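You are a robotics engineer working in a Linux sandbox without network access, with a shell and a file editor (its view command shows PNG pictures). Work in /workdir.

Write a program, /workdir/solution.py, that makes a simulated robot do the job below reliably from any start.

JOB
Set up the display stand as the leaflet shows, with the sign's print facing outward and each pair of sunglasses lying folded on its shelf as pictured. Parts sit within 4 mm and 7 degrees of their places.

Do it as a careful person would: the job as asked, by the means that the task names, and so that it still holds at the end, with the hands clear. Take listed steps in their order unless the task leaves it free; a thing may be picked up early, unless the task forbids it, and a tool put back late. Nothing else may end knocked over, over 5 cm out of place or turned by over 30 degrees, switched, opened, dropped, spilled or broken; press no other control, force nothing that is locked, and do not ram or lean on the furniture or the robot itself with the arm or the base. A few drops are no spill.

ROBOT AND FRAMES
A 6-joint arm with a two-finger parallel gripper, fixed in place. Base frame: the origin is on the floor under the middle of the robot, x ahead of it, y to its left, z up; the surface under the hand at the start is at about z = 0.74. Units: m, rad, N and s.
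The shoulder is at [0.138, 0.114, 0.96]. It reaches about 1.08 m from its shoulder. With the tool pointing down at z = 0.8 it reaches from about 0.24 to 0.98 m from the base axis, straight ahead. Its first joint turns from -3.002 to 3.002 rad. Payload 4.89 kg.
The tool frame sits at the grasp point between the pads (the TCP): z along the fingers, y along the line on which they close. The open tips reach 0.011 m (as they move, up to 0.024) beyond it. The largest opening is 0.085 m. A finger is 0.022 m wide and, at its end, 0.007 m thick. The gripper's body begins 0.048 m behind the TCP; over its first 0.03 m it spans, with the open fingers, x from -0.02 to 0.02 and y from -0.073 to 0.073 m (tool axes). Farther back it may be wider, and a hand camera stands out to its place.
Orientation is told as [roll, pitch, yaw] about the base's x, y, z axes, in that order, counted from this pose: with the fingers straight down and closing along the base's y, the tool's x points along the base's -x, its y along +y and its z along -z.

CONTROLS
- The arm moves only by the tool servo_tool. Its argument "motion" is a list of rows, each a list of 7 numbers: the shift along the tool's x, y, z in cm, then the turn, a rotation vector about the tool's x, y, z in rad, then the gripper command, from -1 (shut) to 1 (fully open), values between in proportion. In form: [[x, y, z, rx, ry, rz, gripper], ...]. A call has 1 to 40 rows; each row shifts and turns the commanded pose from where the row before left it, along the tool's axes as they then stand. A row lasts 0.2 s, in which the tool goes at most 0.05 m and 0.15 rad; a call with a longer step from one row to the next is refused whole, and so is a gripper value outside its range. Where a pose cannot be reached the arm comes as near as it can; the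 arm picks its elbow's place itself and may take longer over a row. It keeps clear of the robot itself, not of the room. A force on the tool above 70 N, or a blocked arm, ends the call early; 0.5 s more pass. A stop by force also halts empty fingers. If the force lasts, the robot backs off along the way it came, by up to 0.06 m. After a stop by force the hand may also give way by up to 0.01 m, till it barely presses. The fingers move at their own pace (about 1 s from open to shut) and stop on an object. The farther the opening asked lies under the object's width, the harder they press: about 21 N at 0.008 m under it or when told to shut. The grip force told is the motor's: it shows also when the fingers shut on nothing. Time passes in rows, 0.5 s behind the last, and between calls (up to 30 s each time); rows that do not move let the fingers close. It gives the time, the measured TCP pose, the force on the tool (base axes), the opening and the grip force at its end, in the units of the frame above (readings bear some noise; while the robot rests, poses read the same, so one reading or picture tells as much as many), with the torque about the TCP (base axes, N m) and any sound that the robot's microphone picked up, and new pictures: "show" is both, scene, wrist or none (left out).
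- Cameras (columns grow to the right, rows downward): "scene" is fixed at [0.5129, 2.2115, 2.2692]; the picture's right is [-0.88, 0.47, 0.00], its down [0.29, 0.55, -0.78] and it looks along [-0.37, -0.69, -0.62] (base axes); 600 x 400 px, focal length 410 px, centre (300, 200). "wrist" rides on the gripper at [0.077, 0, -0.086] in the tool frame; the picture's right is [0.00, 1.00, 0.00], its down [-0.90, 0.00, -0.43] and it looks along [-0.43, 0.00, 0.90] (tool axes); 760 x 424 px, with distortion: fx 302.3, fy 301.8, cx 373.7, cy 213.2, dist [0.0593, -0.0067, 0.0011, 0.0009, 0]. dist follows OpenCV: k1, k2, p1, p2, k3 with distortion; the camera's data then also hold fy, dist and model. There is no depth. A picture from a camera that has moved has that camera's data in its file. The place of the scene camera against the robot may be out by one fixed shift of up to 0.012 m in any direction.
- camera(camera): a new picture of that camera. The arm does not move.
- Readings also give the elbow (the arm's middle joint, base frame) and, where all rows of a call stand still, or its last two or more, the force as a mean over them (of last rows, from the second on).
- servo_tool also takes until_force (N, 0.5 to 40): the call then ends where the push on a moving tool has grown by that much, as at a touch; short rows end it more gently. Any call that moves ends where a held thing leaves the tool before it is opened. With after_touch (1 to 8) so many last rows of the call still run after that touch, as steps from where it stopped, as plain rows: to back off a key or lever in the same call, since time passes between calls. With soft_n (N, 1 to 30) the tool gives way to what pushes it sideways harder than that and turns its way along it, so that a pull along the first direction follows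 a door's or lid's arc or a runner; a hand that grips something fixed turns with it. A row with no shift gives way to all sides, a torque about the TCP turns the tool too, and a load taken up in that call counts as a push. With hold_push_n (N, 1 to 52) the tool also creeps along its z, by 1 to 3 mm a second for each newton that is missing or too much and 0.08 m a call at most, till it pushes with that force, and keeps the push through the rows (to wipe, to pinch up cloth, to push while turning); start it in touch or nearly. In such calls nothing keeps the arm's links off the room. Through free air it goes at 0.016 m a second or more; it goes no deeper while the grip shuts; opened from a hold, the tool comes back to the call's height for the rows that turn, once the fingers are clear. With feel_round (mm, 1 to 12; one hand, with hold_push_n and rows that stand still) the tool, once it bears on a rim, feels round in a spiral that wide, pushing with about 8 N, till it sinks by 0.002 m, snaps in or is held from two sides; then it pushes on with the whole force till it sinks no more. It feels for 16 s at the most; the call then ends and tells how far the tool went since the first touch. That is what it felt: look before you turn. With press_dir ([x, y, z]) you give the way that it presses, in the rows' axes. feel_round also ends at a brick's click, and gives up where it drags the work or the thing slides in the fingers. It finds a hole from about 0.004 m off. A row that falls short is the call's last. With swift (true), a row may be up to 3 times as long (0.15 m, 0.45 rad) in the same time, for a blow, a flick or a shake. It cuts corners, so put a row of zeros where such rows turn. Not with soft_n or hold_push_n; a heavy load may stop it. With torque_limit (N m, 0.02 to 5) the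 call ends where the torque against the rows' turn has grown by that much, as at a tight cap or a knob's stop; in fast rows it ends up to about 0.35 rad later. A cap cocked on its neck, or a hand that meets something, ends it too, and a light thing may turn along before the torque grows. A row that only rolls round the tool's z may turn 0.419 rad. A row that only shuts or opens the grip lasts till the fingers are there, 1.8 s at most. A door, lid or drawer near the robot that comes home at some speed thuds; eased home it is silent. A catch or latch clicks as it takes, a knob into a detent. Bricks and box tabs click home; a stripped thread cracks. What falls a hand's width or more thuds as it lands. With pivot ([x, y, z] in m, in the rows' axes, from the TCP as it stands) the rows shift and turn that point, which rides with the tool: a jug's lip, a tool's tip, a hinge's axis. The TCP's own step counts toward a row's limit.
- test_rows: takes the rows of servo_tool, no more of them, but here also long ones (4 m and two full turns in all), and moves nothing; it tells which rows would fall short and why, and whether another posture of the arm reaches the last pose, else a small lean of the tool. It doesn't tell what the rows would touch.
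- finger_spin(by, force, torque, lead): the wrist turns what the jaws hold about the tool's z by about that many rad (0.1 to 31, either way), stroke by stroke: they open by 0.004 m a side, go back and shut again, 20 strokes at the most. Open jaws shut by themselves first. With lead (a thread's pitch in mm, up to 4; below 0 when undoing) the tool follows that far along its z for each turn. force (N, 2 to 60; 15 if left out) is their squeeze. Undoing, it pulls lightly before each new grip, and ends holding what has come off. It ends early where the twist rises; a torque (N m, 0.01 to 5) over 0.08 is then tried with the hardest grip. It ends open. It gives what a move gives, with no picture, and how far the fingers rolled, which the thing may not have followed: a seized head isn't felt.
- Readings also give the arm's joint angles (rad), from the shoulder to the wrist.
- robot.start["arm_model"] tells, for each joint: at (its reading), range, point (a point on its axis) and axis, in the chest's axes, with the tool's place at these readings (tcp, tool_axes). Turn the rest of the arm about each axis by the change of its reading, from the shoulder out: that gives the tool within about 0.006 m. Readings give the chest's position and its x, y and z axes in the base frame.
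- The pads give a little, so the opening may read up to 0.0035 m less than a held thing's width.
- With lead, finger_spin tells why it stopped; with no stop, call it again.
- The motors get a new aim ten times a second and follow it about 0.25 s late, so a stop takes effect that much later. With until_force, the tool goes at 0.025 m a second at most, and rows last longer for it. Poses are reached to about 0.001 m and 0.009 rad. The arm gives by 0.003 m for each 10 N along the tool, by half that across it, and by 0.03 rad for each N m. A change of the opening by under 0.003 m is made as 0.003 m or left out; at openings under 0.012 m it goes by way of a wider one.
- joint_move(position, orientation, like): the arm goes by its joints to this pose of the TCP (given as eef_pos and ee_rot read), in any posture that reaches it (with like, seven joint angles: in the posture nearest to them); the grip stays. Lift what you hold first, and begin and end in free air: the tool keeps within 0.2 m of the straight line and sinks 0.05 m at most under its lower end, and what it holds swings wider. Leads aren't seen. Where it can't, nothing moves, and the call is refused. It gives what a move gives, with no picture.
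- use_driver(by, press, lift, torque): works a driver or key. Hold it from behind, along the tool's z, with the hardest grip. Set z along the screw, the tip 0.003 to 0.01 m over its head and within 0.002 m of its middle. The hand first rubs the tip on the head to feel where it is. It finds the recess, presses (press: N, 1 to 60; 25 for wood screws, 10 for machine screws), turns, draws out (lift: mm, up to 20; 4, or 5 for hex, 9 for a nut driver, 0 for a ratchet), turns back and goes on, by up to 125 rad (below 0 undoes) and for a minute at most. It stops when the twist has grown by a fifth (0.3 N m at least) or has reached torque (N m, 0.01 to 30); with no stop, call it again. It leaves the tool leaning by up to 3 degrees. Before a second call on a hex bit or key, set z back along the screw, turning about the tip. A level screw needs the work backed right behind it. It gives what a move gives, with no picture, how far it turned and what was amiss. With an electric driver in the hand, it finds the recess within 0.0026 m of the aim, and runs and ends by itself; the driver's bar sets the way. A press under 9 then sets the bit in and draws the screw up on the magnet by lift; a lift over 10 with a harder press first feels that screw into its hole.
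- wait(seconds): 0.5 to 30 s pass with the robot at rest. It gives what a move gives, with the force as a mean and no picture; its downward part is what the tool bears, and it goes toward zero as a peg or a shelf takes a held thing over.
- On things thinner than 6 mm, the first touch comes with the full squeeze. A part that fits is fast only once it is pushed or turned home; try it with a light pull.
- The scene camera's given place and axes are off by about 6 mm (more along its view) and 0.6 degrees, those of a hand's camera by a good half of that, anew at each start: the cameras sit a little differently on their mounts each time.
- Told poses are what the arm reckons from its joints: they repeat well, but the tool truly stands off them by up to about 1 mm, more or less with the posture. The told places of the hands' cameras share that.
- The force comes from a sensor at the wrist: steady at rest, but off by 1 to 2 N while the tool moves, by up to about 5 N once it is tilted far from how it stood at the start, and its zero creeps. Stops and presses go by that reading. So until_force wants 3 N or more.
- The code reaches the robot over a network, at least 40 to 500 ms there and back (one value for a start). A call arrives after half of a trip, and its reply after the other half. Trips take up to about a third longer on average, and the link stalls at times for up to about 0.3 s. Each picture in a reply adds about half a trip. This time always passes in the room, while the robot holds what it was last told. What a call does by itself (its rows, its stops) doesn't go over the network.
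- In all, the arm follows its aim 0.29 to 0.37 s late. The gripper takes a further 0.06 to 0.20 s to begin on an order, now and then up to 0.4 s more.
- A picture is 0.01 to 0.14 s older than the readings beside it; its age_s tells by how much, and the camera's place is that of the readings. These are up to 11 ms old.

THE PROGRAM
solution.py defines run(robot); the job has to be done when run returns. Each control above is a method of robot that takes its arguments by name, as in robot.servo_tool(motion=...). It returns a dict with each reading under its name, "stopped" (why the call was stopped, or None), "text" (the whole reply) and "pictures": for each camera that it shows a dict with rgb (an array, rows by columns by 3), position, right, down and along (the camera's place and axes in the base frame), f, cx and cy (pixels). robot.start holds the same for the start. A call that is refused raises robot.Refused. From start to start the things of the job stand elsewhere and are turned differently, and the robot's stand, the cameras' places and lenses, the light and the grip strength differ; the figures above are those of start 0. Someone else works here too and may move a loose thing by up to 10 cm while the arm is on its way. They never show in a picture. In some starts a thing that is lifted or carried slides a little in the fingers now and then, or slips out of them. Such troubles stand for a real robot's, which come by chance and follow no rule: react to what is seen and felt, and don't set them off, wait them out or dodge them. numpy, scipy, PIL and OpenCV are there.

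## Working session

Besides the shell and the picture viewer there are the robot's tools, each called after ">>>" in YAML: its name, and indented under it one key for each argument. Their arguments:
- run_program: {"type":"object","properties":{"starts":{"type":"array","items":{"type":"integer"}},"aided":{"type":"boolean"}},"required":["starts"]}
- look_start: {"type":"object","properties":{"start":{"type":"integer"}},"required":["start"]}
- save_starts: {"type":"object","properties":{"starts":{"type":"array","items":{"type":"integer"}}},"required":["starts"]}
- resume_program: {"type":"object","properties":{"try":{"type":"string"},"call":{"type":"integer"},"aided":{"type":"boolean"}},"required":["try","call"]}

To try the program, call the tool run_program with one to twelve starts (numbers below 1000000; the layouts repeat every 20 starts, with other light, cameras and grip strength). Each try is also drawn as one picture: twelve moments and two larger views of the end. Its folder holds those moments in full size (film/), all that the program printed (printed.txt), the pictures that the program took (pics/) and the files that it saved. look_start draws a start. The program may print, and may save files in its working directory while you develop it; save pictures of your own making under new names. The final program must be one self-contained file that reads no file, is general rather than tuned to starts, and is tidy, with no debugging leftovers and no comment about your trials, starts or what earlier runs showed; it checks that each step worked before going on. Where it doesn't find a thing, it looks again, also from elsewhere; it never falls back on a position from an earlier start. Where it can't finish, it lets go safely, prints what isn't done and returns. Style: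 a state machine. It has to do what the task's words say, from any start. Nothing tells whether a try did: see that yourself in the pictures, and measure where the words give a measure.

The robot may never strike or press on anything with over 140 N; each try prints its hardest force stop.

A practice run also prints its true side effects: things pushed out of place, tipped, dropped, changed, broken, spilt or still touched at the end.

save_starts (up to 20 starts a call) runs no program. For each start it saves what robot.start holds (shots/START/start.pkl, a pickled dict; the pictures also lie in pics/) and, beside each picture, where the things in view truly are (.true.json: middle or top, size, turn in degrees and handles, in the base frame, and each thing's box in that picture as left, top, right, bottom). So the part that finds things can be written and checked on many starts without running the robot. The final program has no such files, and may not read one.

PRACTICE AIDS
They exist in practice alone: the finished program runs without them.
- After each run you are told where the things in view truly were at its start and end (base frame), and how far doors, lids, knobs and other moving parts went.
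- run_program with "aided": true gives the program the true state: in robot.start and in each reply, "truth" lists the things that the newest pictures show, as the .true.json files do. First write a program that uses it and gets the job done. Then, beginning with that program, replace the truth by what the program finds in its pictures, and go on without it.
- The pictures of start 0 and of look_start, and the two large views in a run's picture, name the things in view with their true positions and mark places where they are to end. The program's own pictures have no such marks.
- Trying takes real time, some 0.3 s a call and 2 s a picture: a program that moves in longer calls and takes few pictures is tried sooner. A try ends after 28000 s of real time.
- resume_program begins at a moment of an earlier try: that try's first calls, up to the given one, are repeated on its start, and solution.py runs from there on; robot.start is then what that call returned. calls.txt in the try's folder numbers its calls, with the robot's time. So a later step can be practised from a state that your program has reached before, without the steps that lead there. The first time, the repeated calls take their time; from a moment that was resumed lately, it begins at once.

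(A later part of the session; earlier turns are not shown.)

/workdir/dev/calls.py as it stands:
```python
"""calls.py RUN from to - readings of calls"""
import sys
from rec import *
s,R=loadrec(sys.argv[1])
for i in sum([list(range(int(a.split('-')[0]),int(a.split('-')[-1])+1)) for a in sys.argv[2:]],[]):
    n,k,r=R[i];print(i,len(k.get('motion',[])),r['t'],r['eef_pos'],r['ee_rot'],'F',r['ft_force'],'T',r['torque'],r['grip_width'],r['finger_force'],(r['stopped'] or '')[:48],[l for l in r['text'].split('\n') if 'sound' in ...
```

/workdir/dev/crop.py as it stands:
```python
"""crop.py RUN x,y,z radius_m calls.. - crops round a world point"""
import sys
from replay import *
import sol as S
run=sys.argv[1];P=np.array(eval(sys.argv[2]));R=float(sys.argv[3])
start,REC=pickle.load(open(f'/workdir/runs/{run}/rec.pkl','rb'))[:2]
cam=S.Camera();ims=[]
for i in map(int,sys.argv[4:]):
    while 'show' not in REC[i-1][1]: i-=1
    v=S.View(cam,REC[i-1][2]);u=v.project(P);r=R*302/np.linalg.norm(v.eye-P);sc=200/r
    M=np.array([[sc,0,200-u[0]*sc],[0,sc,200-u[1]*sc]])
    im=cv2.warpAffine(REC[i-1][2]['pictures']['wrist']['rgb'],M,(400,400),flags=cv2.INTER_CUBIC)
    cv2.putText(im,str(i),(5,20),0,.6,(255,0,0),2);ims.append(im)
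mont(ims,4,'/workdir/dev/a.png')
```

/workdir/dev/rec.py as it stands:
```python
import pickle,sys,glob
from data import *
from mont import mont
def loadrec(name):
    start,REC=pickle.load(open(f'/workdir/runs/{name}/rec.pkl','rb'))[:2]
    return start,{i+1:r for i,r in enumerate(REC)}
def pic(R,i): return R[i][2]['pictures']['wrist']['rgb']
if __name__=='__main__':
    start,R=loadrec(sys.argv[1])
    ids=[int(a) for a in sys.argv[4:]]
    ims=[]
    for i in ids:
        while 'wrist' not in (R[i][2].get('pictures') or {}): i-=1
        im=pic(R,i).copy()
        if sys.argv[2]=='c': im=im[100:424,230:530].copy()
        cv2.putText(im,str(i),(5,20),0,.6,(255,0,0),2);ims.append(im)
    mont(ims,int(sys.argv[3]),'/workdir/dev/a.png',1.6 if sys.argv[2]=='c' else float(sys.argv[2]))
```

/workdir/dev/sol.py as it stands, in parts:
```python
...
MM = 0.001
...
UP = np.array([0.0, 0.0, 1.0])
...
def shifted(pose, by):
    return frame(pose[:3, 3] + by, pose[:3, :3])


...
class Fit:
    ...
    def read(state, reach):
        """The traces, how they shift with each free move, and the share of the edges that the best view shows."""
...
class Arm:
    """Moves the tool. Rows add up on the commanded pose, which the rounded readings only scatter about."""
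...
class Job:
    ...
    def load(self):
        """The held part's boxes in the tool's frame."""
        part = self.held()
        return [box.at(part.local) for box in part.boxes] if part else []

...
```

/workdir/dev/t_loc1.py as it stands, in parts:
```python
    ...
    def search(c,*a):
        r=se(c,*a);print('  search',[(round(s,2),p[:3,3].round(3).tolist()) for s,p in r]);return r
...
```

```bash
cd /workdir && sed -n '/^16[0-9] /,/^196 /p' runs/024_start22/log.txt | cut -c1-200; python3 dev/calls.py 024_start22 172-183 | cut -c1-200; python3 dev/state.py 024_start22:161,160,162; python3 dev/crop.py 024_start22 0.5826,-0.1169,0.779 0.11 164 166 168 170 173 175
```

```text
160 !! stopped in row 17: the held thing left the tool; the commanded pose is now the measured one 
160 LOST       sh-tall p 
170 stand      base     q0.89 s0.57 d[0.3 0.1 0.2] r[0. 0. 0.] E[ 0.3 -0.2 -0.1] 0 t0 
170 found      sh-tall p q0.92 s1.00 at [ 0.5826 -0.1169  0.7791] yaw -157.4 E[-0.6  0.1  0.1] -0 t0 merit 0.76 slant 0
170 plan       sh-tall p None 9.6
173 near       sh-tall p q0.92 s0.72 d[-0.4 -0.3 -0.9] r[ 0.   0.  -0.3] E[-0.1  0.2 -0.9] -1 t0 
175 near       sh-tall p q0.95 s0.76 d[-0.   0.3  0.3] r[-0.  -0.   0.2] E[-0.2 -0.1 -0.5] -1 t0 
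176 bumped     sh-tall p 
177 plan       sh-tall p None 10.7
180 near       sh-tall p q0.90 s0.59 d[-0.1 -0.3 -0.4] r[ 0.  0. -0.] E[ 0.   0.2 -0.9] -1 t0 
182 near       sh-tall p q0.94 s0.67 d[-0.1  0.2  0.5] r[-0. -0.  0.] E[ 0.  -0.1 -0.4] -1 t0 
183 bumped     sh-tall p 
184 plan       sh-tall p None 11.4
186 near       sh-tall p q0.98 s0.75 d[ 0.2 -0.4 -0.4] r[ 0.   0.  -0.2] E[-0.1  0.4 -0.8] -1 t0 
188 near       sh-tall p q0.95 s0.76 d[-0.2  0.5  0.5] r[-0.  -0.   0.3] E[-0.1 -0.2 -0.3] -0 t0 
189 bumped     sh-tall p 
190 plan       sh-tall p None 11.3
193 near       sh-tall p q0.94 s0.61 d[ 0.4 -0.2 -0.9] r[ 0.   0.  -0.2] E[-0.4  0.2 -1.2] -1 t0 
195 near       sh-tall p q0.94 s0.61 d[-5.  -1.6  1. ] r[0.  0.  0.1] E[ 4.8 -0.3 -0.2] -1 t0 
196 bumped     sh-tall p 
172 24 404.0 [0.5601, -0.0615, 0.8698] [0.004, -0.002, 0.394] F [1.2, 1.7, 0.3] T [-0.25, 0.18, 0.04] 0.0571 0.1  []
173 1 405.1 [0.56, -0.0615, 0.87] [0.004, -0.002, 0.394] F [1.3, 1.7, 0.6] T [-0.24, 0.18, 0.03] 0.0571 0.1  []
174 7 407.6 [0.5826, -0.1173, 0.8711] [0.004, -0.002, 0.394] F [1.2, 1.4, 1.4] T [-0.22, 0.16, 0.05] 0.0571 0.1  []
175 1 408.7 [0.5826, -0.1172, 0.8712] [0.003, -0.002, 0.386] F [1.3, 1.4, 1.4] T [-0.2, 0.18, 0.03] 0.0571 0.0  []
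176 16 411.0 [0.5826, -0.1169, 0.855] [0.0, 0.0, 0.386] F [1.0, 1.3, 1.6] T [-0.18, 0.11, 0.02] 0.0571 0.5 stopped in row 7: the force on the tool changed  []
177 6 413.1 [0.5823, -0.1165, 0.905] [-0.002, -0.002, 0.388] F [1.4, 1.1, 0.7] T [-0.14, 0.19, 0.02] 0.0571 0.1  []
178 1 415.1 [0.5821, -0.1164, 0.9047] [0.0, -0.002, 0.388] F [1.3, 0.9, 0.8] T [-0.12, 0.18, 0.02] 0.0663 0.1  []
179 6 417.2 [0.5769, -0.0538, 0.8665] [0.0, 0.0, 0.396] F [1.9, 1.0, 1.4] T [-0.15, 0.27, 0.02] 0.0663 0.0  []
180 1 418.2 [0.5767, -0.0538, 0.8667] [0.0, 0.0, 0.396] F [1.9, 0.9, 1.4] T [-0.14, 0.26, 0.02] 0.0663 0.1  []
181 7 420.8 [0.6006, -0.1096, 0.8682] [0.0, 0.0, 0.394] F [1.2, 1.3, 1.0] T [-0.17, 0.15, 0.05] 0.0663 0.0  []
182 1 421.8 [0.6004, -0.1094, 0.8682] [0.0, 0.0, 0.394] F [0.9, 1.2, 1.1] T [-0.16, 0.13, 0.04] 0.0663 0.0  []
183 16 424.2 [0.6005, -0.1089, 0.852] [-0.003, 0.0, 0.396] F [1.5, 1.0, 2.3] T [-0.16, 0.12, 0.07] 0.0663 0.1 stopped in row 7: the force on the tool changed  []
024_start22 160 shelf for the tall post
Not done: shelf for the tall post, yellow sunglasses, teal sunglasses, pink sunglasses
```

View /workdir/dev/a.png

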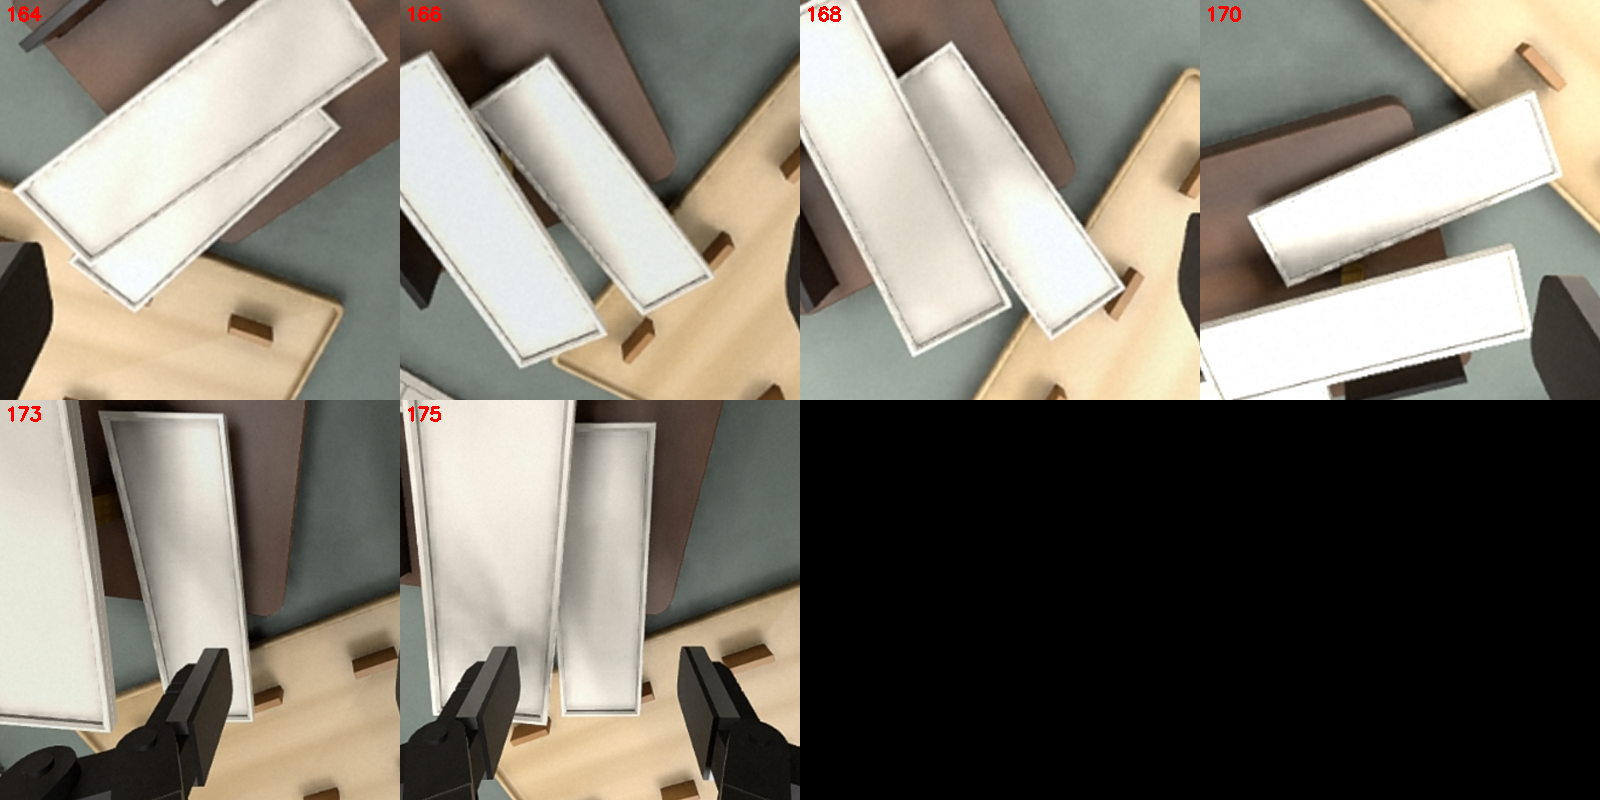

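```bash
cd /workdir
sed -n '/^129 plan/,/^206 placed/p' runs/024_start21/log.txt | cut -c1-150; echo; for r in 27 24 25; do grep -E "yellow|teal" runs/024_start$r/log.txt | grep -E "between|held|down|placed|final" | cut -c1-130; grep -E "final +sh|stand" runs/024_start$r/log.txt | tail -10 | cut -c1-130; echo; done; cat dev/ev.py
```

```text
129 plan       sh-medium None 0.3
132 near       sh-medium q0.92 s0.75 d[-0.3 -0.4 -1.2] r[ 0.   0.  -0.2] E[-0.6 -0.2 -0.7] -0 t0 
134 near       sh-medium q0.88 s1.00 d[-0.7  0.7  0.9] r[-0.  -0.   0.3] E[-0.6  0.8  0.2] -0 t0 
136 between    sh-medium q0.91 s1.00 d[-0.1  0.1 -0. ] r[-0. -0.  0.] E[-0.6  0.9  0.1] -0 t0 
137 gripped    sh-medium (0.0479, 26.7, [-0.5, -0.4, 0.7])
140 held       sh-medium q0.97 s0.56 d[-0.1  0.4  0.5] r[-0.1 -0.4 -0.1] E[ 0.2  0.6 -0.7] -0 t0 
142 held       sh-medium q0.97 s0.56 d[-0.1  0.4 -0.2] r[0.2 0.1 0. ] E[-0.2  0.5  0.4] -0 t1 
142 stand      base     q0.62 s0.22 d[-0.4  1.1 -0.2] r[0.  0.  0.2] E[ 1.  -0.3 -0.1] -0 t0 
150 stand      base     q0.75 s0.16 d[-0.3 -0.4  0.3] r[0.  0.  0.5] E[-0.3  0.4  0.4] 0 t0 
152 held       sh-medium q0.97 s0.56 d[-0.1  0.4 -0.1] r[0.2 0.  0. ] E[-0.3  0.4 -0.1] 0 t0 
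152 stand      base     q0.64 s0.22 d[-0.1  1.5 -0.4] r[ 0.   0.  -0.2] E[ 0.9 -0.4  0. ] -0 t0 
160 stand      base     q0.77 s0.17 d[0.1 0.1 0.3] r[0. 0. 0.] E[-0.3  0.3  0.7] 0 t0 
162 held       sh-medium q0.97 s0.58 d[-0.1  0.5  2.1] r[-0.   0.3  0. ] E[-0.8  0.4  0.1] -0 t0 
162 stand      base     q0.64 s0.22 d[-0.5  1.3 -0.4] r[ 0.   0.  -0.3] E[ 1.  -0.   0.3] -0 t0 
164 down       sh-medium (np.float64(-0.1), [-0.2, -0.6, 0.7], True)
167 stand      base     q0.71 s0.38 d[0.1 0.7 0.1] r[ 0.   0.  -0.1] E[ 0.2 -0.2  0.9] -0 t0 
167 placed     sh-medium q1.00 s1.00 d[-0.1  0.1 -0.2] r[-0.2  0.6 -0.2] E[-1.   0.7  0.5] -0 t0 
167 plan       sh-tall p None 0.3
170 near       sh-tall p q0.88 s0.75 d[-1.1  0.2 -1. ] r[ 0.   0.  -0.1] E[-0.1 -0.2 -0.7] -1 t0 
172 near       sh-tall p q0.93 s1.00 d[-0.4  0.4  0.7] r[-0.  -0.   0.4] E[-0.1  0.4  0. ] -0 t0 
174 between    sh-tall p q0.93 s1.00 d[0.  0.1 0. ] r[-0. -0.  0.] E[0.  0.5 0. ] -0 t0 
175 gripped    sh-tall p (0.0479, 26.9, [-0.5, -0.1, 0.5])
178 held       sh-tall p q0.97 s0.56 d[-0.1  0.4  0.6] r[-0.6 -0.4  0. ] E[-0.   1.3 -0.4] -0 t0 
180 held       sh-tall p q0.92 s0.56 d[-0.   0.5 -0. ] r[-0.2 -0.   0.1] E[-0.5  0.1 -0.2] -0 t1 
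180 stand      base     q0.63 s0.19 d[-0.1 -0.5 -0.1] r[ 0.   0.  -0.4] E[-0.2  0.2  0.8] -0 t0 
188 stand      base     q0.79 s0.15 d[-0.2 -0.6  0.1] r[ 0.  0. -0.] E[-0.2  0.3  1. ] -0 t0 
190 held       sh-tall p q0.95 s0.56 d[-0.7  0.4  3.5] r[-0.  -1.2  0.1] E[-0.6  0.4  2.4] -0 t1 
190 stand      base     q0.63 s0.18 d[ 0.1  0.1 -0.4] r[ 0.   0.  -0.5] E[-0.1  0.2  0.6] -1 t0 
198 stand      base     q0.78 s0.17 d[0.1 0.1 0.2] r[ 0.  0. -0.] E[-0.2  0.2  1.2] -0 t0 
200 held       sh-tall p q0.95 s0.56 d[-0.8  0.4  3.6] r[-0.  -1.2  0.1] E[-0.2  0.7  2.1] -0 t2 
200 stand      base     q0.66 s0.19 d[ 0.1  0.3 -0.6] r[ 0.   0.  -0.6] E[-0.  -0.   0.6] -1 t0 
202 down       sh-tall p (np.float64(3.9), [0.0, -0.3, 1.6], True)
203 down       sh-tall p (np.float64(3.9), [-0.7, -0.3, 0.9], True)
206 stand      base     q0.78 s0.23 d[ 0.1 -0.1 -0.4] r[0.  0.  0.6] E[-0.2 -0.1  0.2] -0 t0 
206 placed     sh-tall p q1.00 s1.00 d[-1.   0.   1.6] r[ 0.2  0.3 -0.3] E[-1.   0.2 -0.2] 1 t0 

174 between    yellow su q0.96 s1.00 d[0.1 0.3 0.3] r[-0.  0. -0.] E[0.  0.5 0.6] -0 t1 
178 held       yellow su q1.00 s0.75 d[ 0.4 -0.1 -0.3] r[-1.4 -0.1  0.4] E[-0.5  0.4  1.2] -0 t1 
180 held       yellow su q0.94 s0.73 d[ 0.5 -0.  -0.6] r[-2.2  0.2  0.4] E[-1.2 -0.4  1. ] 0 t1 
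182 down       yellow su (np.float64(-0.2), [0.7, -0.3, 0.0], True)
185 placed     yellow su q1.00 s1.00 d[ 1.6 -0.7  0.9] r[ 0.7  1.4 -0.4] E[-0.9 -0.2  1.7] -0 t1 
192 between    teal sung q0.97 s1.00 d[-0.   0.1 -0. ] r[-0. -0.  0.] E[-0.4 -0.1  0.4] -0 t0 
196 held       teal sung q1.00 s0.78 d[ 0.3  0.7 -0.2] r[-0.8  0.4 -1.1] E[0.2 0.3 1.3] 1 t0 
198 held       teal sung q0.92 s0.78 d[-0.1  0.8  0.1] r[-0.6 -0.9 -0.9] E[ 0.  -0.9  1. ] -0 t1 
200 down       teal sung (np.float64(-1.7), [0.4, -0.1, -0.6], True)
203 placed     teal sung q1.00 s1.00 d[-2.1 -0.8 -0. ] r[ 0.5 -0.1  0.5] E[-0.1 -0.   0.6] -0 t0 
230 final      yellow su q0.99 s1.00 d[ 2.9 -0.2  0.7] r[ 0.7  1.4 -0.4] E[ 0.1 -0.3  0.8] -0 t1 
230 final      teal sung q1.00 s1.00 d[-2.2 -0.9 -0.1] r[ 0.5 -0.1  0.6] E[ 0.5  0.  -0.3] -0 t0 
180 stand      base     q0.84 s0.14 d[ 0.6  0.  -0.6] r[0.  0.  0.5] E[0.9 0.5 0.3] 0 t0 
185 stand      base     q0.78 s0.33 d[-0.3  0.   0.7] r[ 0.   0.  -0.4] E[0.7 0.3 1. ] 0 t0 
198 stand      base     q0.79 s0.17 d[-0.4  0.1  0.1] r[ 0.  0. -0.] E[0.4 0.1 1.1] 0 t0 
203 stand      base     q0.81 s0.25 d[-0.1 -0.2 -0.1] r[ 0.  0. -0.] E[ 0.5 -0.1  1. ] 0 t0 
216 stand      base     q0.93 s0.16 d[ 0.4 -0.5 -0.5] r[ 0.   0.  -0.2] E[ 1.2 -0.1  0.5] -0 t0 
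221 stand      base     q0.92 s0.27 d[ 0.2 -0.  -0.2] r[ 0.  0. -0.] E[1.4 0.1 0.2] -0 t0 
230 stand      base     q0.85 s0.68 d[-0.1 -0.  -0.1] r[0.  0.  0.1] E[1.3 0.  0.2] -0 t0 
230 final      sh-short  q0.96 s0.54 d[-0.4 -0.2 -0.9] r[0.4 0.1 0.1] E[ 0.2 -0.2  0.1] 0 t0 
230 final      sh-medium q0.84 s0.54 d[ 0.2 -0.1 -0. ] r[-0.1  0.   0.1] E[ 0.9 -0.8 -0.2] 0 t0 
230 final      sh-tall p q0.90 s0.51 d[-0.7 -0.3 -0.1] r[ 0.2  0.3 -0. ] E[ 0.4  0.2 -0.4] -0 t0 

208 between    yellow su q0.88 s1.00 d[0.  0.1 0.2] r[-0.  0.  0.] E[-0.1  0.1  0.4] 0 t1 
212 held       yellow su q0.98 s0.69 d[-0.6  0.1  0.2] r[-1.1 -0.4  0.4] E[0.7 0.4 0.2] -0 t1 
215 held       yellow su q0.95 s0.67 d[-0.7  0.3 -0.2] r[-3.  -0.1  0.1] E[ 0.  -0.   0.6] -0 t2 
217 down       yellow su (np.float64(-0.4), [1.5, -0.2, -0.9], True)
220 placed     yellow su q1.00 s1.00 d[-0.  -0.5 -0.1] r[ 1.1  1.1 -0. ] E[-0.3  0.3  0.2] -0 t1 
227 between    teal sung q0.95 s1.00 d[-0. -0.  0.] r[0. 0. 0.] E[0.4 0.  0.4] -0 t0 
231 held       teal sung q0.77 s0.55 d[ 0.5 -1.5 -0.7] r[1.4 0.  0.3] E[ 0.5 -0.1  1.5] 0 t0 
233 held       teal sung q0.86 s0.56 d[ 0.6 -2.4 -0.1] r[4.  0.2 1.5] E[0.2 0.5 0.8] -1 t2 
235 down       teal sung (np.float64(-0.6), [1.2, -0.4, -0.9], True)
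238 placed     teal sung q1.00 s1.00 d[-1.9 -1.   0.3] r[ 1.  -0.1  0.5] E[ 0.4 -0.1  0.1] -1 t0 
287 final      yellow su q0.98 s1.00 d[ 1.  -0.2 -0.2] r[ 1.2  1.1 -0.5] E[-0.1 -0.  -0.4] -1 t1 
287 final      teal sung q1.00 s1.00 d[-2.8 -0.9  0.3] r[ 1.  -0.1  0.7] E[ 0.4 -0.3 -0.6] -0 t0 
220 stand      base     q0.88 s0.32 d[ 0.3 -0.3  0.4] r[ 0.   0.  -0.1] E[-0.2  0.4  0.4] -0 t0 
233 stand      base     q0.93 s0.16 d[ 1.  -0.1  0.1] r[0.  0.  0.6] E[-0.8 -0.4  0.5] 0 t0 
238 stand      base     q0.82 s0.34 d[-0.3 -0.5 -0.1] r[ 0.   0.  -0.4] E[-1.   0.1  0.4] -0 t0 
260 stand      base     q0.74 s0.58 d[-0.1  0.5 -0.1] r[ 0.  0. -0.] E[-0.5 -0.1  0.2] -0 t0 
273 stand      base     q0.72 s0.29 d[ 0.  -0.5 -0.5] r[0. 0. 0.] E[-1.   0.1 -0.2] -0 t0 
278 stand      base     q0.81 s0.43 d[ 0.   0.3 -0.1] r[0.  0.  0.1] E[-0.8 -0.  -0.3] -0 t0 
287 stand      base     q0.86 s0.67 d[0.1 0.2 0.1] r[ 0.   0.  -0.1] E[-0.7 -0.2 -0.3] -0 t0 
287 final      sh-short  q0.96 s0.54 d[-0.9 -0.5 -0.4] r[-0.3 -0.5 -0.2] E[ 0.6  0.3 -0.2] -0 t0 
287 final      sh-medium q0.86 s0.52 d[0.4 0.  0.1] r[-0.3 -0.4  0.1] E[ 0.1 -0.1 -0.8] -0 t0 
287 final      sh-tall p q0.77 s0.48 d[ 0.8 -0.4  1.4] r[-0.2 -0.3  0.3] E[ 0.3  0.8 -0.7] 0 t0 

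172 between    yellow su q0.94 s1.00 d[ 0.1 -0.1  0.1] r[-0.  0.  0.] E[-0.4 -0.4 -0.7] 1 t1 
176 held       yellow su q0.98 s0.69 d[ 0.1  0.7 -0.3] r[-1.3 -0.3 -0.7] E[-0.7 -0.5 -0.5] 0 t1 
178 held       yellow su q0.95 s0.69 d[ 0.6  0.8 -1. ] r[-2.2  0.4 -0.7] E[-1.   0.5  0.6] 1 t2 
180 down       yellow su (np.float64(0.0), [-0.3, 0.2, -0.2], True)
183 placed     yellow su q1.00 s1.00 d[ 0.9 -1.2  0.7] r[ 1.3  1.5 -0.8] E[-1.4 -0.2 -0.1] -0 t1 
190 between    teal sung q0.93 s1.00 d[ 0.  -0.1  0. ] r[ 0.  0. -0.] E[-0.3 -0.7 -0.4] -0 t0 
194 held       teal sung q0.79 s0.59 d[ 0.6 -0.8 -0.6] r[ 0.2  0.2 -0.4] E[ 0.9 -0.8  0.6] 0 t0 
196 held       teal sung q0.93 s0.64 d[ 0.8 -2.8 -0. ] r[ 6.9 -0.   1.5] E[-0.2  0.   0.5] -0 t5 
198 down       teal sung (np.float64(-0.2), [-0.1, 0.0, 0.1], True)
201 placed     teal sung q1.00 s1.00 d[-1.5 -1.   0.2] r[1.3 0.3 0.7] E[-0.3 -0.4 -0.9] 0 t0 
229 final      yellow su q1.00 s1.00 d[ 2.  -1.2  0.6] r[ 1.3  1.5 -0.8] E[-0.7 -0.3 -0.7] -0 t1 
229 final      teal sung q1.00 s1.00 d[-2.5 -1.1  0.1] r[1.3 0.3 0.7] E[-0.5 -0.6 -1.5] 0 t0 
178 stand      base     q0.82 s0.14 d[ 0.1  0.2 -0.3] r[0.  0.  0.1] E[-0.6  0.  -0.7] 1 t0 
183 stand      base     q0.84 s0.32 d[ 0.2  0.1 -0.1] r[0.  0.  0.1] E[-0.6  0.3 -0.7] 1 t0 
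196 stand      base     q0.91 s0.16 d[-0.7  0.3  0.1] r[0.  0.  0.1] E[-1.1 -0.2 -0.6] 1 t0 
201 stand      base     q0.83 s0.35 d[ 0.6 -0.2 -0.1] r[ 0.   0.  -0.2] E[-0.7  0.3 -0.8] 1 t0 
215 stand      base     q1.00 s0.15 d[-0.3 -0.5 -0.2] r[ 0.  0. -0.] E[-0.3 -0.2 -1. ] 1 t0 
220 stand      base     q0.93 s0.29 d[ 0.   0.1 -0.3] r[0.  0.  0.1] E[-0.4 -0.1 -1.3] 1 t0 
229 stand      base     q0.85 s0.70 d[0.2 0.2 0. ] r[ 0.  0. -0.] E[-0.4  0.1 -1.3] 1 t0 
229 final      sh-short  q0.93 s0.53 d[-0.2 -0.2 -1.3] r[-0.3  0.6 -0.2] E[-0.5  0.1 -1.3] 0 t0 
229 final      sh-medium q0.97 s0.54 d[ 0.7 -0.  -0.7] r[-0.1  0.4  0.1] E[ 0.1  0.3 -1.6] -0 t0 
229 final      sh-tall p q0.93 s0.56 d[-0.4  0.4 -0.5] r[ 0.1  0.6 -0.1] E[-0.9  0.7 -1.9] 1 t0 

"""ev.py RUNGLOB - end errors from the recorded truth (aided runs)"""
import sys,glob,pickle,numpy as np
H={'short':(-56,-50,.794,'yellow',.820),'medium':(56,4,.829,'teal',.857),'tall':(-56,58,.864,'pink',.890)}
for f in sorted(sum([glob.glob(f'/workdir/runs/{a}*/rec.pkl') for a in sys.argv[1:]],[])):
    s,R=pickle.load(open(f,'rb'));T={};sh=[]
    for n,k,r in R[-14:]:
        for t in r.get('truth') or []:
            if 'shelf' in t['name'] and 'display' in t['name']: sh.append(t)
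            else: T[t['name']]=t
    if 'walnut display base' not in T: continue
    b=T['walnut display base'];a=np.radians(b['yaw']);Rm=np.array([[np.cos(a),np.sin(a)],[-np.sin(a),np.cos(a)]])
    loc=lambda t:Rm@(np.array(t['centre'])-b['centre'])[:2]*1000
    dy=lambda t,p=360:(t['yaw']-b['yaw']+p/2)%p-p/2
    out=f.split('/')[-2]
    for n,(x,y,z,c,zg) in H.items():
        g=T.get(c+' sunglasses')
        if g: e=loc(g)-(x,y-4.5);out+=' | %s %4.1f %4.1f z%+.0f a%+.0f t%d'%(c[0],*e,(g['centre'][2]-zg)*1000,dy(g),g['tilt'])
    g=T.get('black name sign')
    if g: out+=' | sign %.1f %.1f z%+.0f a%+.0f'%(*(loc(g)-(66,-62)),(g['centre'][2]-.779)*1000,dy(g))
    print(out)
```

```bash
cd /workdir && cat > dev/t_rel.py <<'EOF'
import glob,re,numpy as np,collections,sys
D=collections.defaultdict(list)
v=lambda s,k:np.array(re.search(k+r'\[([^\]]*)\]',s)[1].split(),float)
for f in sorted(sum([glob.glob(f'runs/{a}*/log.txt') for a in sys.argv[1:]],[])):
    L=open(f).read().split('\n')
    for c in('yellow','teal','pink'):
        l=[x for x in L if c in x[15:24]]
        p=[i for i,x in enumerate(l) if ' placed ' in x];fi=[x for x in l if ' final ' in x]
        if len(p)!=1 or len(fi)!=1: continue
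        h=[x for x in l[:p[0]] if ' held ' in x][-1];dn=[x for x in l[:p[0]] if ' down ' in x][-1]
        D[c].append((*v(l[p[0]],' d')[:2],*v(fi[0],' d')[:2],*v(h,' r'),float(re.search(r'float64\((.*?)\)',dn)[1])))
np.set_printoptions(precision=1,suppress=True,linewidth=200)
for c,a in D.items():
    a=np.array(a);print(c,len(a),'placed xy, final xy, held r, short');print(' mean',a.mean(0),'\n sd  ',a.std(0),'\n finalx',a[:,2])
EOF
python3 dev/t_rel.py 015 016 024; python3 dev/ev.py 015 016 | cut -c1-130; python3 dev/calls.py 024_start27 197-203 | cut -c1-220
```

```text
yellow 15 placed xy, final xy, held r, short
 mean [ 0.2 -0.8  1.  -0.4 -1.7 -0.1  0.1 -0.8] 
 sd   [0.7 0.4 0.8 0.6 0.7 0.4 0.3 0.7] 
 finalx [0.4 1.  1.2 2.4 0.1 0.6 0.1 0.8 0.2 1.  2.  1.3 2.9 0.2 0.8]
teal 15 placed xy, final xy, held r, short
 mean [-0.5 -0.8 -0.8 -0.8  2.4 -0.5  0.  -0.7] 
 sd   [1.  0.7 1.1 0.7 3.4 0.4 1.  1. ] 
 finalx [-1.6 -1.9  0.2 -0.9  0.  -0.3 -0.  -0.1 -0.5 -2.8 -2.5  0.6 -2.2  0.2 -0.3]
pink 15 placed xy, final xy, held r, short
 mean [ 0.6 -0.4  0.8 -0.3 -0.3 -0.7  0.1 -0. ] 
 sd   [0.6 0.5 1.  0.7 1.4 0.9 0.2 0.7] 
 finalx [-0.8  0.8  0.5  0.7  0.5  0.8  0.6  1.1  1.1 -1.3  3.   1.3  2.1  0.3  1.1]
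015_start11 | y  1.0 -0.0 z+0 a+0 t1 | t  0.4 -0.0 z+0 a+1 t0 | p -162.2 -84.7 z-141 a+90 t161 | sign 0.9 0.4 z+0 a+0
015_start13 | y  1.5  0.0 z+0 a+1 t1 | t -1.5 -0.2 z+0 a+1 t0 | p -1.4 -0.2 z+0 a+1 t1 | sign 0.2 0.5 z+0 a+0
015_start14 | y  0.7 -1.0 z+0 a+0 t1 | t -2.1  0.0 z+0 a+1 t0 | p -0.4 -0.3 z+0 a+0 t1 | sign 0.3 0.1 z+0 a+1
015_start16 | y  1.0 -0.8 z+0 a+0 t1 | t  0.1 -0.4 z+0 a+0 t0 | p -0.5 -1.4 z+0 a+1 t1 | sign 0.8 -0.8 z+0 a+0
015_start17 | y  1.2 -0.2 z+0 a+0 t1 | t  0.2  1.0 z+0 a+0 t0 | p  0.5  0.7 z+0 a+0 t1 | sign 0.7 0.2 z+0 a+0
015_start18 | y 360.1 121.0 z-57 a-9 t1 | t 235.3 -13.6 z-92 a-9 t0 | p 333.9 -150.4 z-127 a-9 t1 | sign 345.5 28.1 z-3 a-99
015_start19 | y  0.1 -0.8 z+0 a+1 t1 | t -0.6  1.6 z+0 a+0 t0 | p -0.4 -0.6 z+0 a+1 t1 | sign -0.0 0.3 z+0 a+0
015_start30 | y  1.9 -0.5 z+0 a-1 t1 | t -0.9 -1.1 z+0 a+0 t0 | p -0.4  0.2 z+0 a-1 t1 | sign -0.9 -0.5 z+0 a+0
016_start11 | y  0.5 -0.9 z+0 a+0 t1 | t  0.8 -1.4 z+0 a+0 t0 | p  0.5 -0.2 z+0 a+0 t1 | sign 0.4 -0.5 z+0 a+0
016_start18 | y  1.6 -1.4 z+0 a+0 t1 | t  0.6  0.5 z+0 a+0 t0 | p  0.8  0.2 z+0 a+0 t1 | sign 0.5 -0.2 z+0 a+0
197 26 435.7 [0.5266, -0.4475, 0.8943] [-0.016, -0.012, -0.981] F [0.8, 0.2, -0.6] T [-0.01, 0.1, -0.01] 0.0406 21.6  []
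198 1 436.7 [0.5266, -0.4475, 0.8943] [-0.016, -0.012, -0.981] F [1.0, 0.1, -0.6] T [0.01, 0.13, -0.02] 0.0406 21.7  []
199 9 439.3 [0.5172, -0.4342, 0.8723] [-0.011, 0.009, -0.974] F [1.2, -0.2, -0.6] T [0.05, 0.18, -0.01] 0.0406 21.7  []
200 7 441.4 [0.5177, -0.4347, 0.8664] [-0.011, 0.009, -0.974] F [0.4, -0.1, -0.6] T [0.0, 0.04, -0.01] 0.0406 21.6 stopped in row 7: the force on the tool changed  []
201 1 442.8 [0.5169, -0.4345, 0.8667] [-0.011, 0.007, -0.974] F [0.6, 0.2, -0.6] T [0.0, 0.09, 0.01] 0.0562 0.0  []
202 8 445.1 [0.5171, -0.4342, 0.9523] [-0.011, 0.007, -0.974] F [0.8, -0.2, -0.9] T [0.05, 0.12, -0.04] 0.0562 0.0  []
203 1 446.0 [0.5171, -0.4343, 0.9521] [-0.011, 0.007, -0.974] F [0.7, -0.3, -0.6] T [0.06, 0.1, -0.03] 0.0562 0.0  []
```

```bash
cd /workdir && cat dev/resume.py dev/rs.sh dev/drop.py dev/cfg.py dev/ed.py; cat > dev/live.py <<'EOF'
# replays the recorded replies of RUN up to call N, then goes on with the live robot
class Live:
    def __init__(self, robot):
        self.robot, self.Refused, self.i = robot, robot.Refused, 0
        self.start, rec = pickle.load(open('/workdir/runs/%s/rec.pkl' % RUN, 'rb'))[:2]
        self.rec = rec[:N]
    def __getattr__(self, name):
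        def call(**kw):
            self.i += 1
            if self.i <= N:
                n, k, r = self.rec[self.i - 1]
                assert n == name and ('show' in k) == ('show' in kw), 'diverged at %d' % self.i
                return r
            return getattr(self.robot, name)(**kw)
        return call
_run2 = run
def run(robot):
    _run2(Live(robot))
EOF
cat > dev/x1.py <<'EOF'
RUN, N = '024_start27', 181
_move = Arm.move
def move(self, *poses, **kw):
    if kw.get('until_force') == 4 and kw.get('speed') == 0.008:
        poses = [shifted(poses[0], UP * 5.5 * MM)]
    return _move(self, *poses, **kw)
Arm.move = move
EOF
dev/build.sh dev/harness.py dev/x1.py dev/live.py
```

```text
# dev only: takes up the job from a saved state and ends when that part is placed
def restore(job, st):
    job.arm.camera.mount, job.arm.camera.cast, job.clearings = st['mount'], st['cast'], st['clearings']
    for t in [job.base, job.leaflet] + job.trays + job.parts:
        pose, mounted = st['things'][t.name]
        t.last = frame([9, 9, 9]) if t in job.parts else None
        t.put(pose, job.base if mounted else None)
    places, room = job.clearings
    middles = [t.pose[:2, 3] for t in [job.base] + job.parts if t.pose is not None and t.name != st['part']]
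    job.arm.keep_within([places[room > 0.012, :2]], middles + [np.zeros(2)], 0.29)
    job.part = next(p for p in job.parts if p.name == st['part'])
    job.arm.command = st['command']
    job.tries['approach', job.part] = 1

class Job(Job):
    def run(self):
        restore(self, pickle.load(open(STATE, 'rb')))
        target, state = self.part, self.seek
        self.parts.remove(target); self.parts.insert(0, target)
        LOG.append('  0 calibrated')
        while state and target.holder is not self.base:
            if state == self.give_up:
                LOG.append('%3d GAVE UP' % len(REC))
                break
            state = state()
#!/bin/sh
# usage: rs.sh STATE - builds the resume variant
cd /workdir; echo "STATE = '/workdir/dev/states/$1.pkl'" > dev/cfg_state.py; dev/build.sh dev/harness.py dev/cfg_state.py dev/resume.py
# dev only: lets parts fall on the way to the stand, to practise the recovery
_Job, _call = Job, Tap.__getattr__
ARMED = []
def _getattr(self, name):
    call = _call(self, name)
    def dropping(**kw):
        if ARMED and name == 'servo_tool' and len(kw['motion']) > 5:
            share, width = ARMED.pop()
            k = max(1, int(share * (len(kw['motion']) - 2)))
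            g = min(1.0, 2 * (width + 0.012) / MAX_OPENING - 1)
            rows = kw['motion'][:k] + [r[:6] + [g] for r in kw['motion'][k:k + 2]]
            call(motion=rows)
            call(motion=[[0] * 6 + [g]] * 2)
            r = dict(call(motion=[[0] * 6 + [-1]]))
            LOG.append('%3d DROP       at row %d of %d %s' % (len(REC), k, len(kw['motion']), r['eef_pos']))
            r['stopped'] = 'dropped'
            return r
        return call(**kw)
    return dropping
Tap.__getattr__ = _getattr

class Job(_Job):
    def __init__(self, robot):
        super().__init__(robot)
        self.rng = np.random.default_rng(SEED + int(abs(robot.start['eef_pos'][0]) * 1e4))
        self.skipped = []
    def solids(self, *but):
        return super().solids(*but) + [b for p in self.skipped if p not in but for b in p.solids()]
    def bring(self):
        kind = type(self.part).__name__
        if self.may_try('drop', 1) and self.rng.random() < CHANCE.get(kind, 0):
            ARMED.append((self.rng.uniform(*SHARE), self.grip.width))
        return super().bring()
    def give_up(self):
        LOG.append('%3d GAVE UP    %s %s' % (len(REC), self.part and self.part.name, {k[0]: v for k, v in self.tries.items() if k[1] is self.part}))
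        if self.held():
            self.set_down()
        if self.part is None:
            return None
        out = [p for p in self.parts if self.part in (p, p.support, p.support and p.support.support)]
        self.skipped += out
        for name in ('parts', 'posts', 'shelves', 'glasses'):
            setattr(self, name, [p for p in getattr(self, name) if p not in out])
        return self.choose
    def may_try(self, step, limit):
        return super().may_try(step, min(limit, CAP.get(step, 99)))
SEED = 1
CHANCE = dict(Post=0, Sign=0, Shelf=0.5, Glasses=1)
SHARE = (0.1, 0.9)
CAP = dict(seek=6, approach=8, survey=1)
def sub(p,a,b):
    s=open(p).read(); assert a in s,(p,a); open(p,'w').write(s.replace(a,b))
def cut(p,a,b,new):
    s=open(p).read(); i=s.index(a); j=s.index(b,i) if b else len(s); open(p,'w').write(s[:i]+new+s[j:])
G,V,M,A,J=['/workdir/src/'+n for n in('a_geometry.py','b_vision.py','c_models.py','d_arm.py','e_job.py')]
```

>>> resume_program:
  try: "024_start27"
  call: 181
  aided: true

```text
start 27: the program ran to its end; ended at 531 s after 50 calls; force stops 0; side effects: none; picture: runs/025_start27/film.png
truly, at the start (base frame, m): walnut display base middle [0.466, -0.358, 0.754], turned -55.0 degrees; short brass post middle [0.702, -0.042, 0.77], turned -135.0 degrees; white display shelf middle [0.614, -0.13, 0.756], turned -135.0 degrees; yellow sunglasses middle [0.337, -0.658, 0.763], turned -141.0 degrees; medium brass post middle [0.761, -0.1, 0.787], turned -135.0 degrees; white display shelf middle [0.672, -0.189, 0.756], turned -135.0 degrees; teal sunglasses middle [0.286, -0.594, 0.765], turned -141.0 degrees; tall brass post middle [0.819, -0.159, 0.805], turned -135.0 degrees; white display shelf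 middle [0.731, -0.247, 0.756], turned -135.0 degrees; pink sunglasses middle [0.234, -0.528, 0.763], turned -141.0 degrees; black name sign middle [0.191, -0.67, 0.776], turned 129.0 degrees; post tray middle [0.693, -0.168, 0.751], turned -135.0 degrees
truly, at the end (base frame, m): walnut display base middle [0.466, -0.358, 0.754], turned -55.0 degrees; white display shelf middle [0.393, -0.341, 0.794], turned 125.0 degrees; yellow sunglasses middle [0.391, -0.345, 0.82], turned -55.0 degrees; white display shelf middle [0.502, -0.401, 0.829], turned 125.0 degrees; teal sunglasses middle [0.498, -0.403, 0.857], turned -55.0 degrees; tall brass post middle [0.481, -0.279, 0.808], turned -145.0 degrees; white display shelf middle [0.481, -0.279, 0.864], turned 125.0 degrees; pink sunglasses middle [0.479, -0.282, 0.89], turned -55.0 degrees; black name sign middle [0.454, -0.448, 0.779], turned -55.0 degrees; pink sunglasses inner arm middle [0.485, -0.274, 0.879], turned to -0.0 degrees (shut 0.0, open 86.0); pink sunglasses outer arm middle [0.488, -0.279, 0.875], turned to 0.6 degrees (shut 0.0, open 86.0); teal sunglasses inner arm middle [0.502, -0.391, 0.844], turned to -0.0 degrees (shut 0.0, open 86.0); teal sunglasses outer arm middle [0.51, -0.404, 0.84], turned to -0.0 degrees (shut 0.0, open 86.0); yellow sunglasses inner arm middle [0.398, -0.336, 0.809], turned to -0.0 degrees (shut 0.0, open 86.0); yellow sunglasses outer arm middle [0.401, -0.342, 0.805], turned to 0.7 degrees (shut 0.0, open 86.0); post tray middle [0.693, -0.168, 0.751], turned -135.0 degrees
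truly, parts that move: brown sample box right side turns from 90 (shut) to 0 (open) degrees: 0 at the start, 0 to 0 on the way, 0 at the end; yellow sunglasses inner arm turns from 0 (shut) to 86 (open) degrees: -0 at the start, -0 to -0 on the way, -0 at the end; yellow sunglasses outer arm turns from 0 (shut) to 86 (open) degrees: 0.6 at the start, 0.6 to 0.7 on the way, 0.7 at the end; pink sunglasses inner arm turns from 0 (shut) to 86 (open) degrees: -0 at the start, -0 to 0.1 on the way, -0 at the end; pink sunglasses outer arm turns from 0 (shut) to 86 (open) degrees: 0.7 at the start, 0 to 1 on the way, 0.6 at the end; teal sunglasses inner arm turns from 0 (shut) to 86 (open) degrees: -0 at the start, -0 to -0 on the way, -0 at the end; teal sunglasses outer arm turns from 0 (shut) to 86 (open) degrees: -0 at the start, -0 to 0.2 on the way, -0 at the end
```

```bash
cd /workdir; for r in 024_start27 025_start27; do grep -E "yellow|teal|pink" runs/$r/log.txt | grep -E "down|placed|final" | cut -c1-130; echo; done; python3 dev/ev.py 025
```

```text
182 down       yellow su (np.float64(-0.2), [0.7, -0.3, 0.0], True)
185 placed     yellow su q1.00 s1.00 d[ 1.6 -0.7  0.9] r[ 0.7  1.4 -0.4] E[-0.9 -0.2  1.7] -0 t1 
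200 down       teal sung (np.float64(-1.7), [0.4, -0.1, -0.6], True)
203 placed     teal sung q1.00 s1.00 d[-2.1 -0.8 -0. ] r[ 0.5 -0.1  0.5] E[-0.1 -0.   0.6] -0 t0 
218 down       pink sung (np.float64(0.7), [0.7, 0.5, 0.3], True)
221 placed     pink sung q1.00 s1.00 d[ 0.5 -0.8  1.9] r[ 0.2  1.2 -0.2] E[ 0.1 -0.1  1.5] -0 t1 
230 final      yellow su q0.99 s1.00 d[ 2.9 -0.2  0.7] r[ 0.7  1.4 -0.4] E[ 0.1 -0.3  0.8] -0 t1 
230 final      teal sung q1.00 s1.00 d[-2.2 -0.9 -0.1] r[ 0.5 -0.1  0.6] E[ 0.5  0.  -0.3] -0 t0 
230 final      pink sung q0.98 s1.00 d[ 2.1 -0.7  1.7] r[ 0.2  1.2 -0.1] E[ 1.  -0.2  1.3] -0 t1 

182 down       yellow su (np.float64(-0.1), [0.3, -0.1, 2.0], False)
185 placed     yellow su q1.00 s1.00 d[0.8 0.3 0.9] r[0.8 1.4 0.3] E[-0.9  0.3  1.7] 0 t1 
200 down       teal sung (np.float64(-0.2), [1.2, 0.1, -0.2], False)
203 placed     teal sung q1.00 s1.00 d[-0.7 -0.   0.5] r[ 0.5 -0.1  0.2] E[ 0.1 -0.5  1. ] 0 t0 
218 down       pink sung (np.float64(0.9), [0.8, 0.0, 1.8], False)
221 placed     pink sung q1.00 s1.00 d[-0.3  0.2  2.1] r[ 0.2  0.9 -0.1] E[-0.5 -0.9  1.6] -0 t1 
230 final      yellow su q1.00 s1.00 d[1.9 0.8 0.9] r[0.8 1.3 0.2] E[ 0.  -0.   0.8] 0 t1 
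230 final      teal sung q1.00 s1.00 d[-0.5  0.2  0.4] r[ 0.5 -0.1  0.2] E[ 0.7 -0.9  0.1] 0 t0 
230 final      pink sung q0.98 s1.00 d[1.2 0.4 1.9] r[ 0.2  0.9 -0.1] E[ 0.3 -0.9  1.4] -0 t1 

025_start27 | y  2.3  0.5 z+0 a+0 t1 | t -0.8  0.9 z+0 a+0 t0 | p  1.2  0.7 z+0 a+0 t1 | sign 0.8 0.5 z+0 a+0
```

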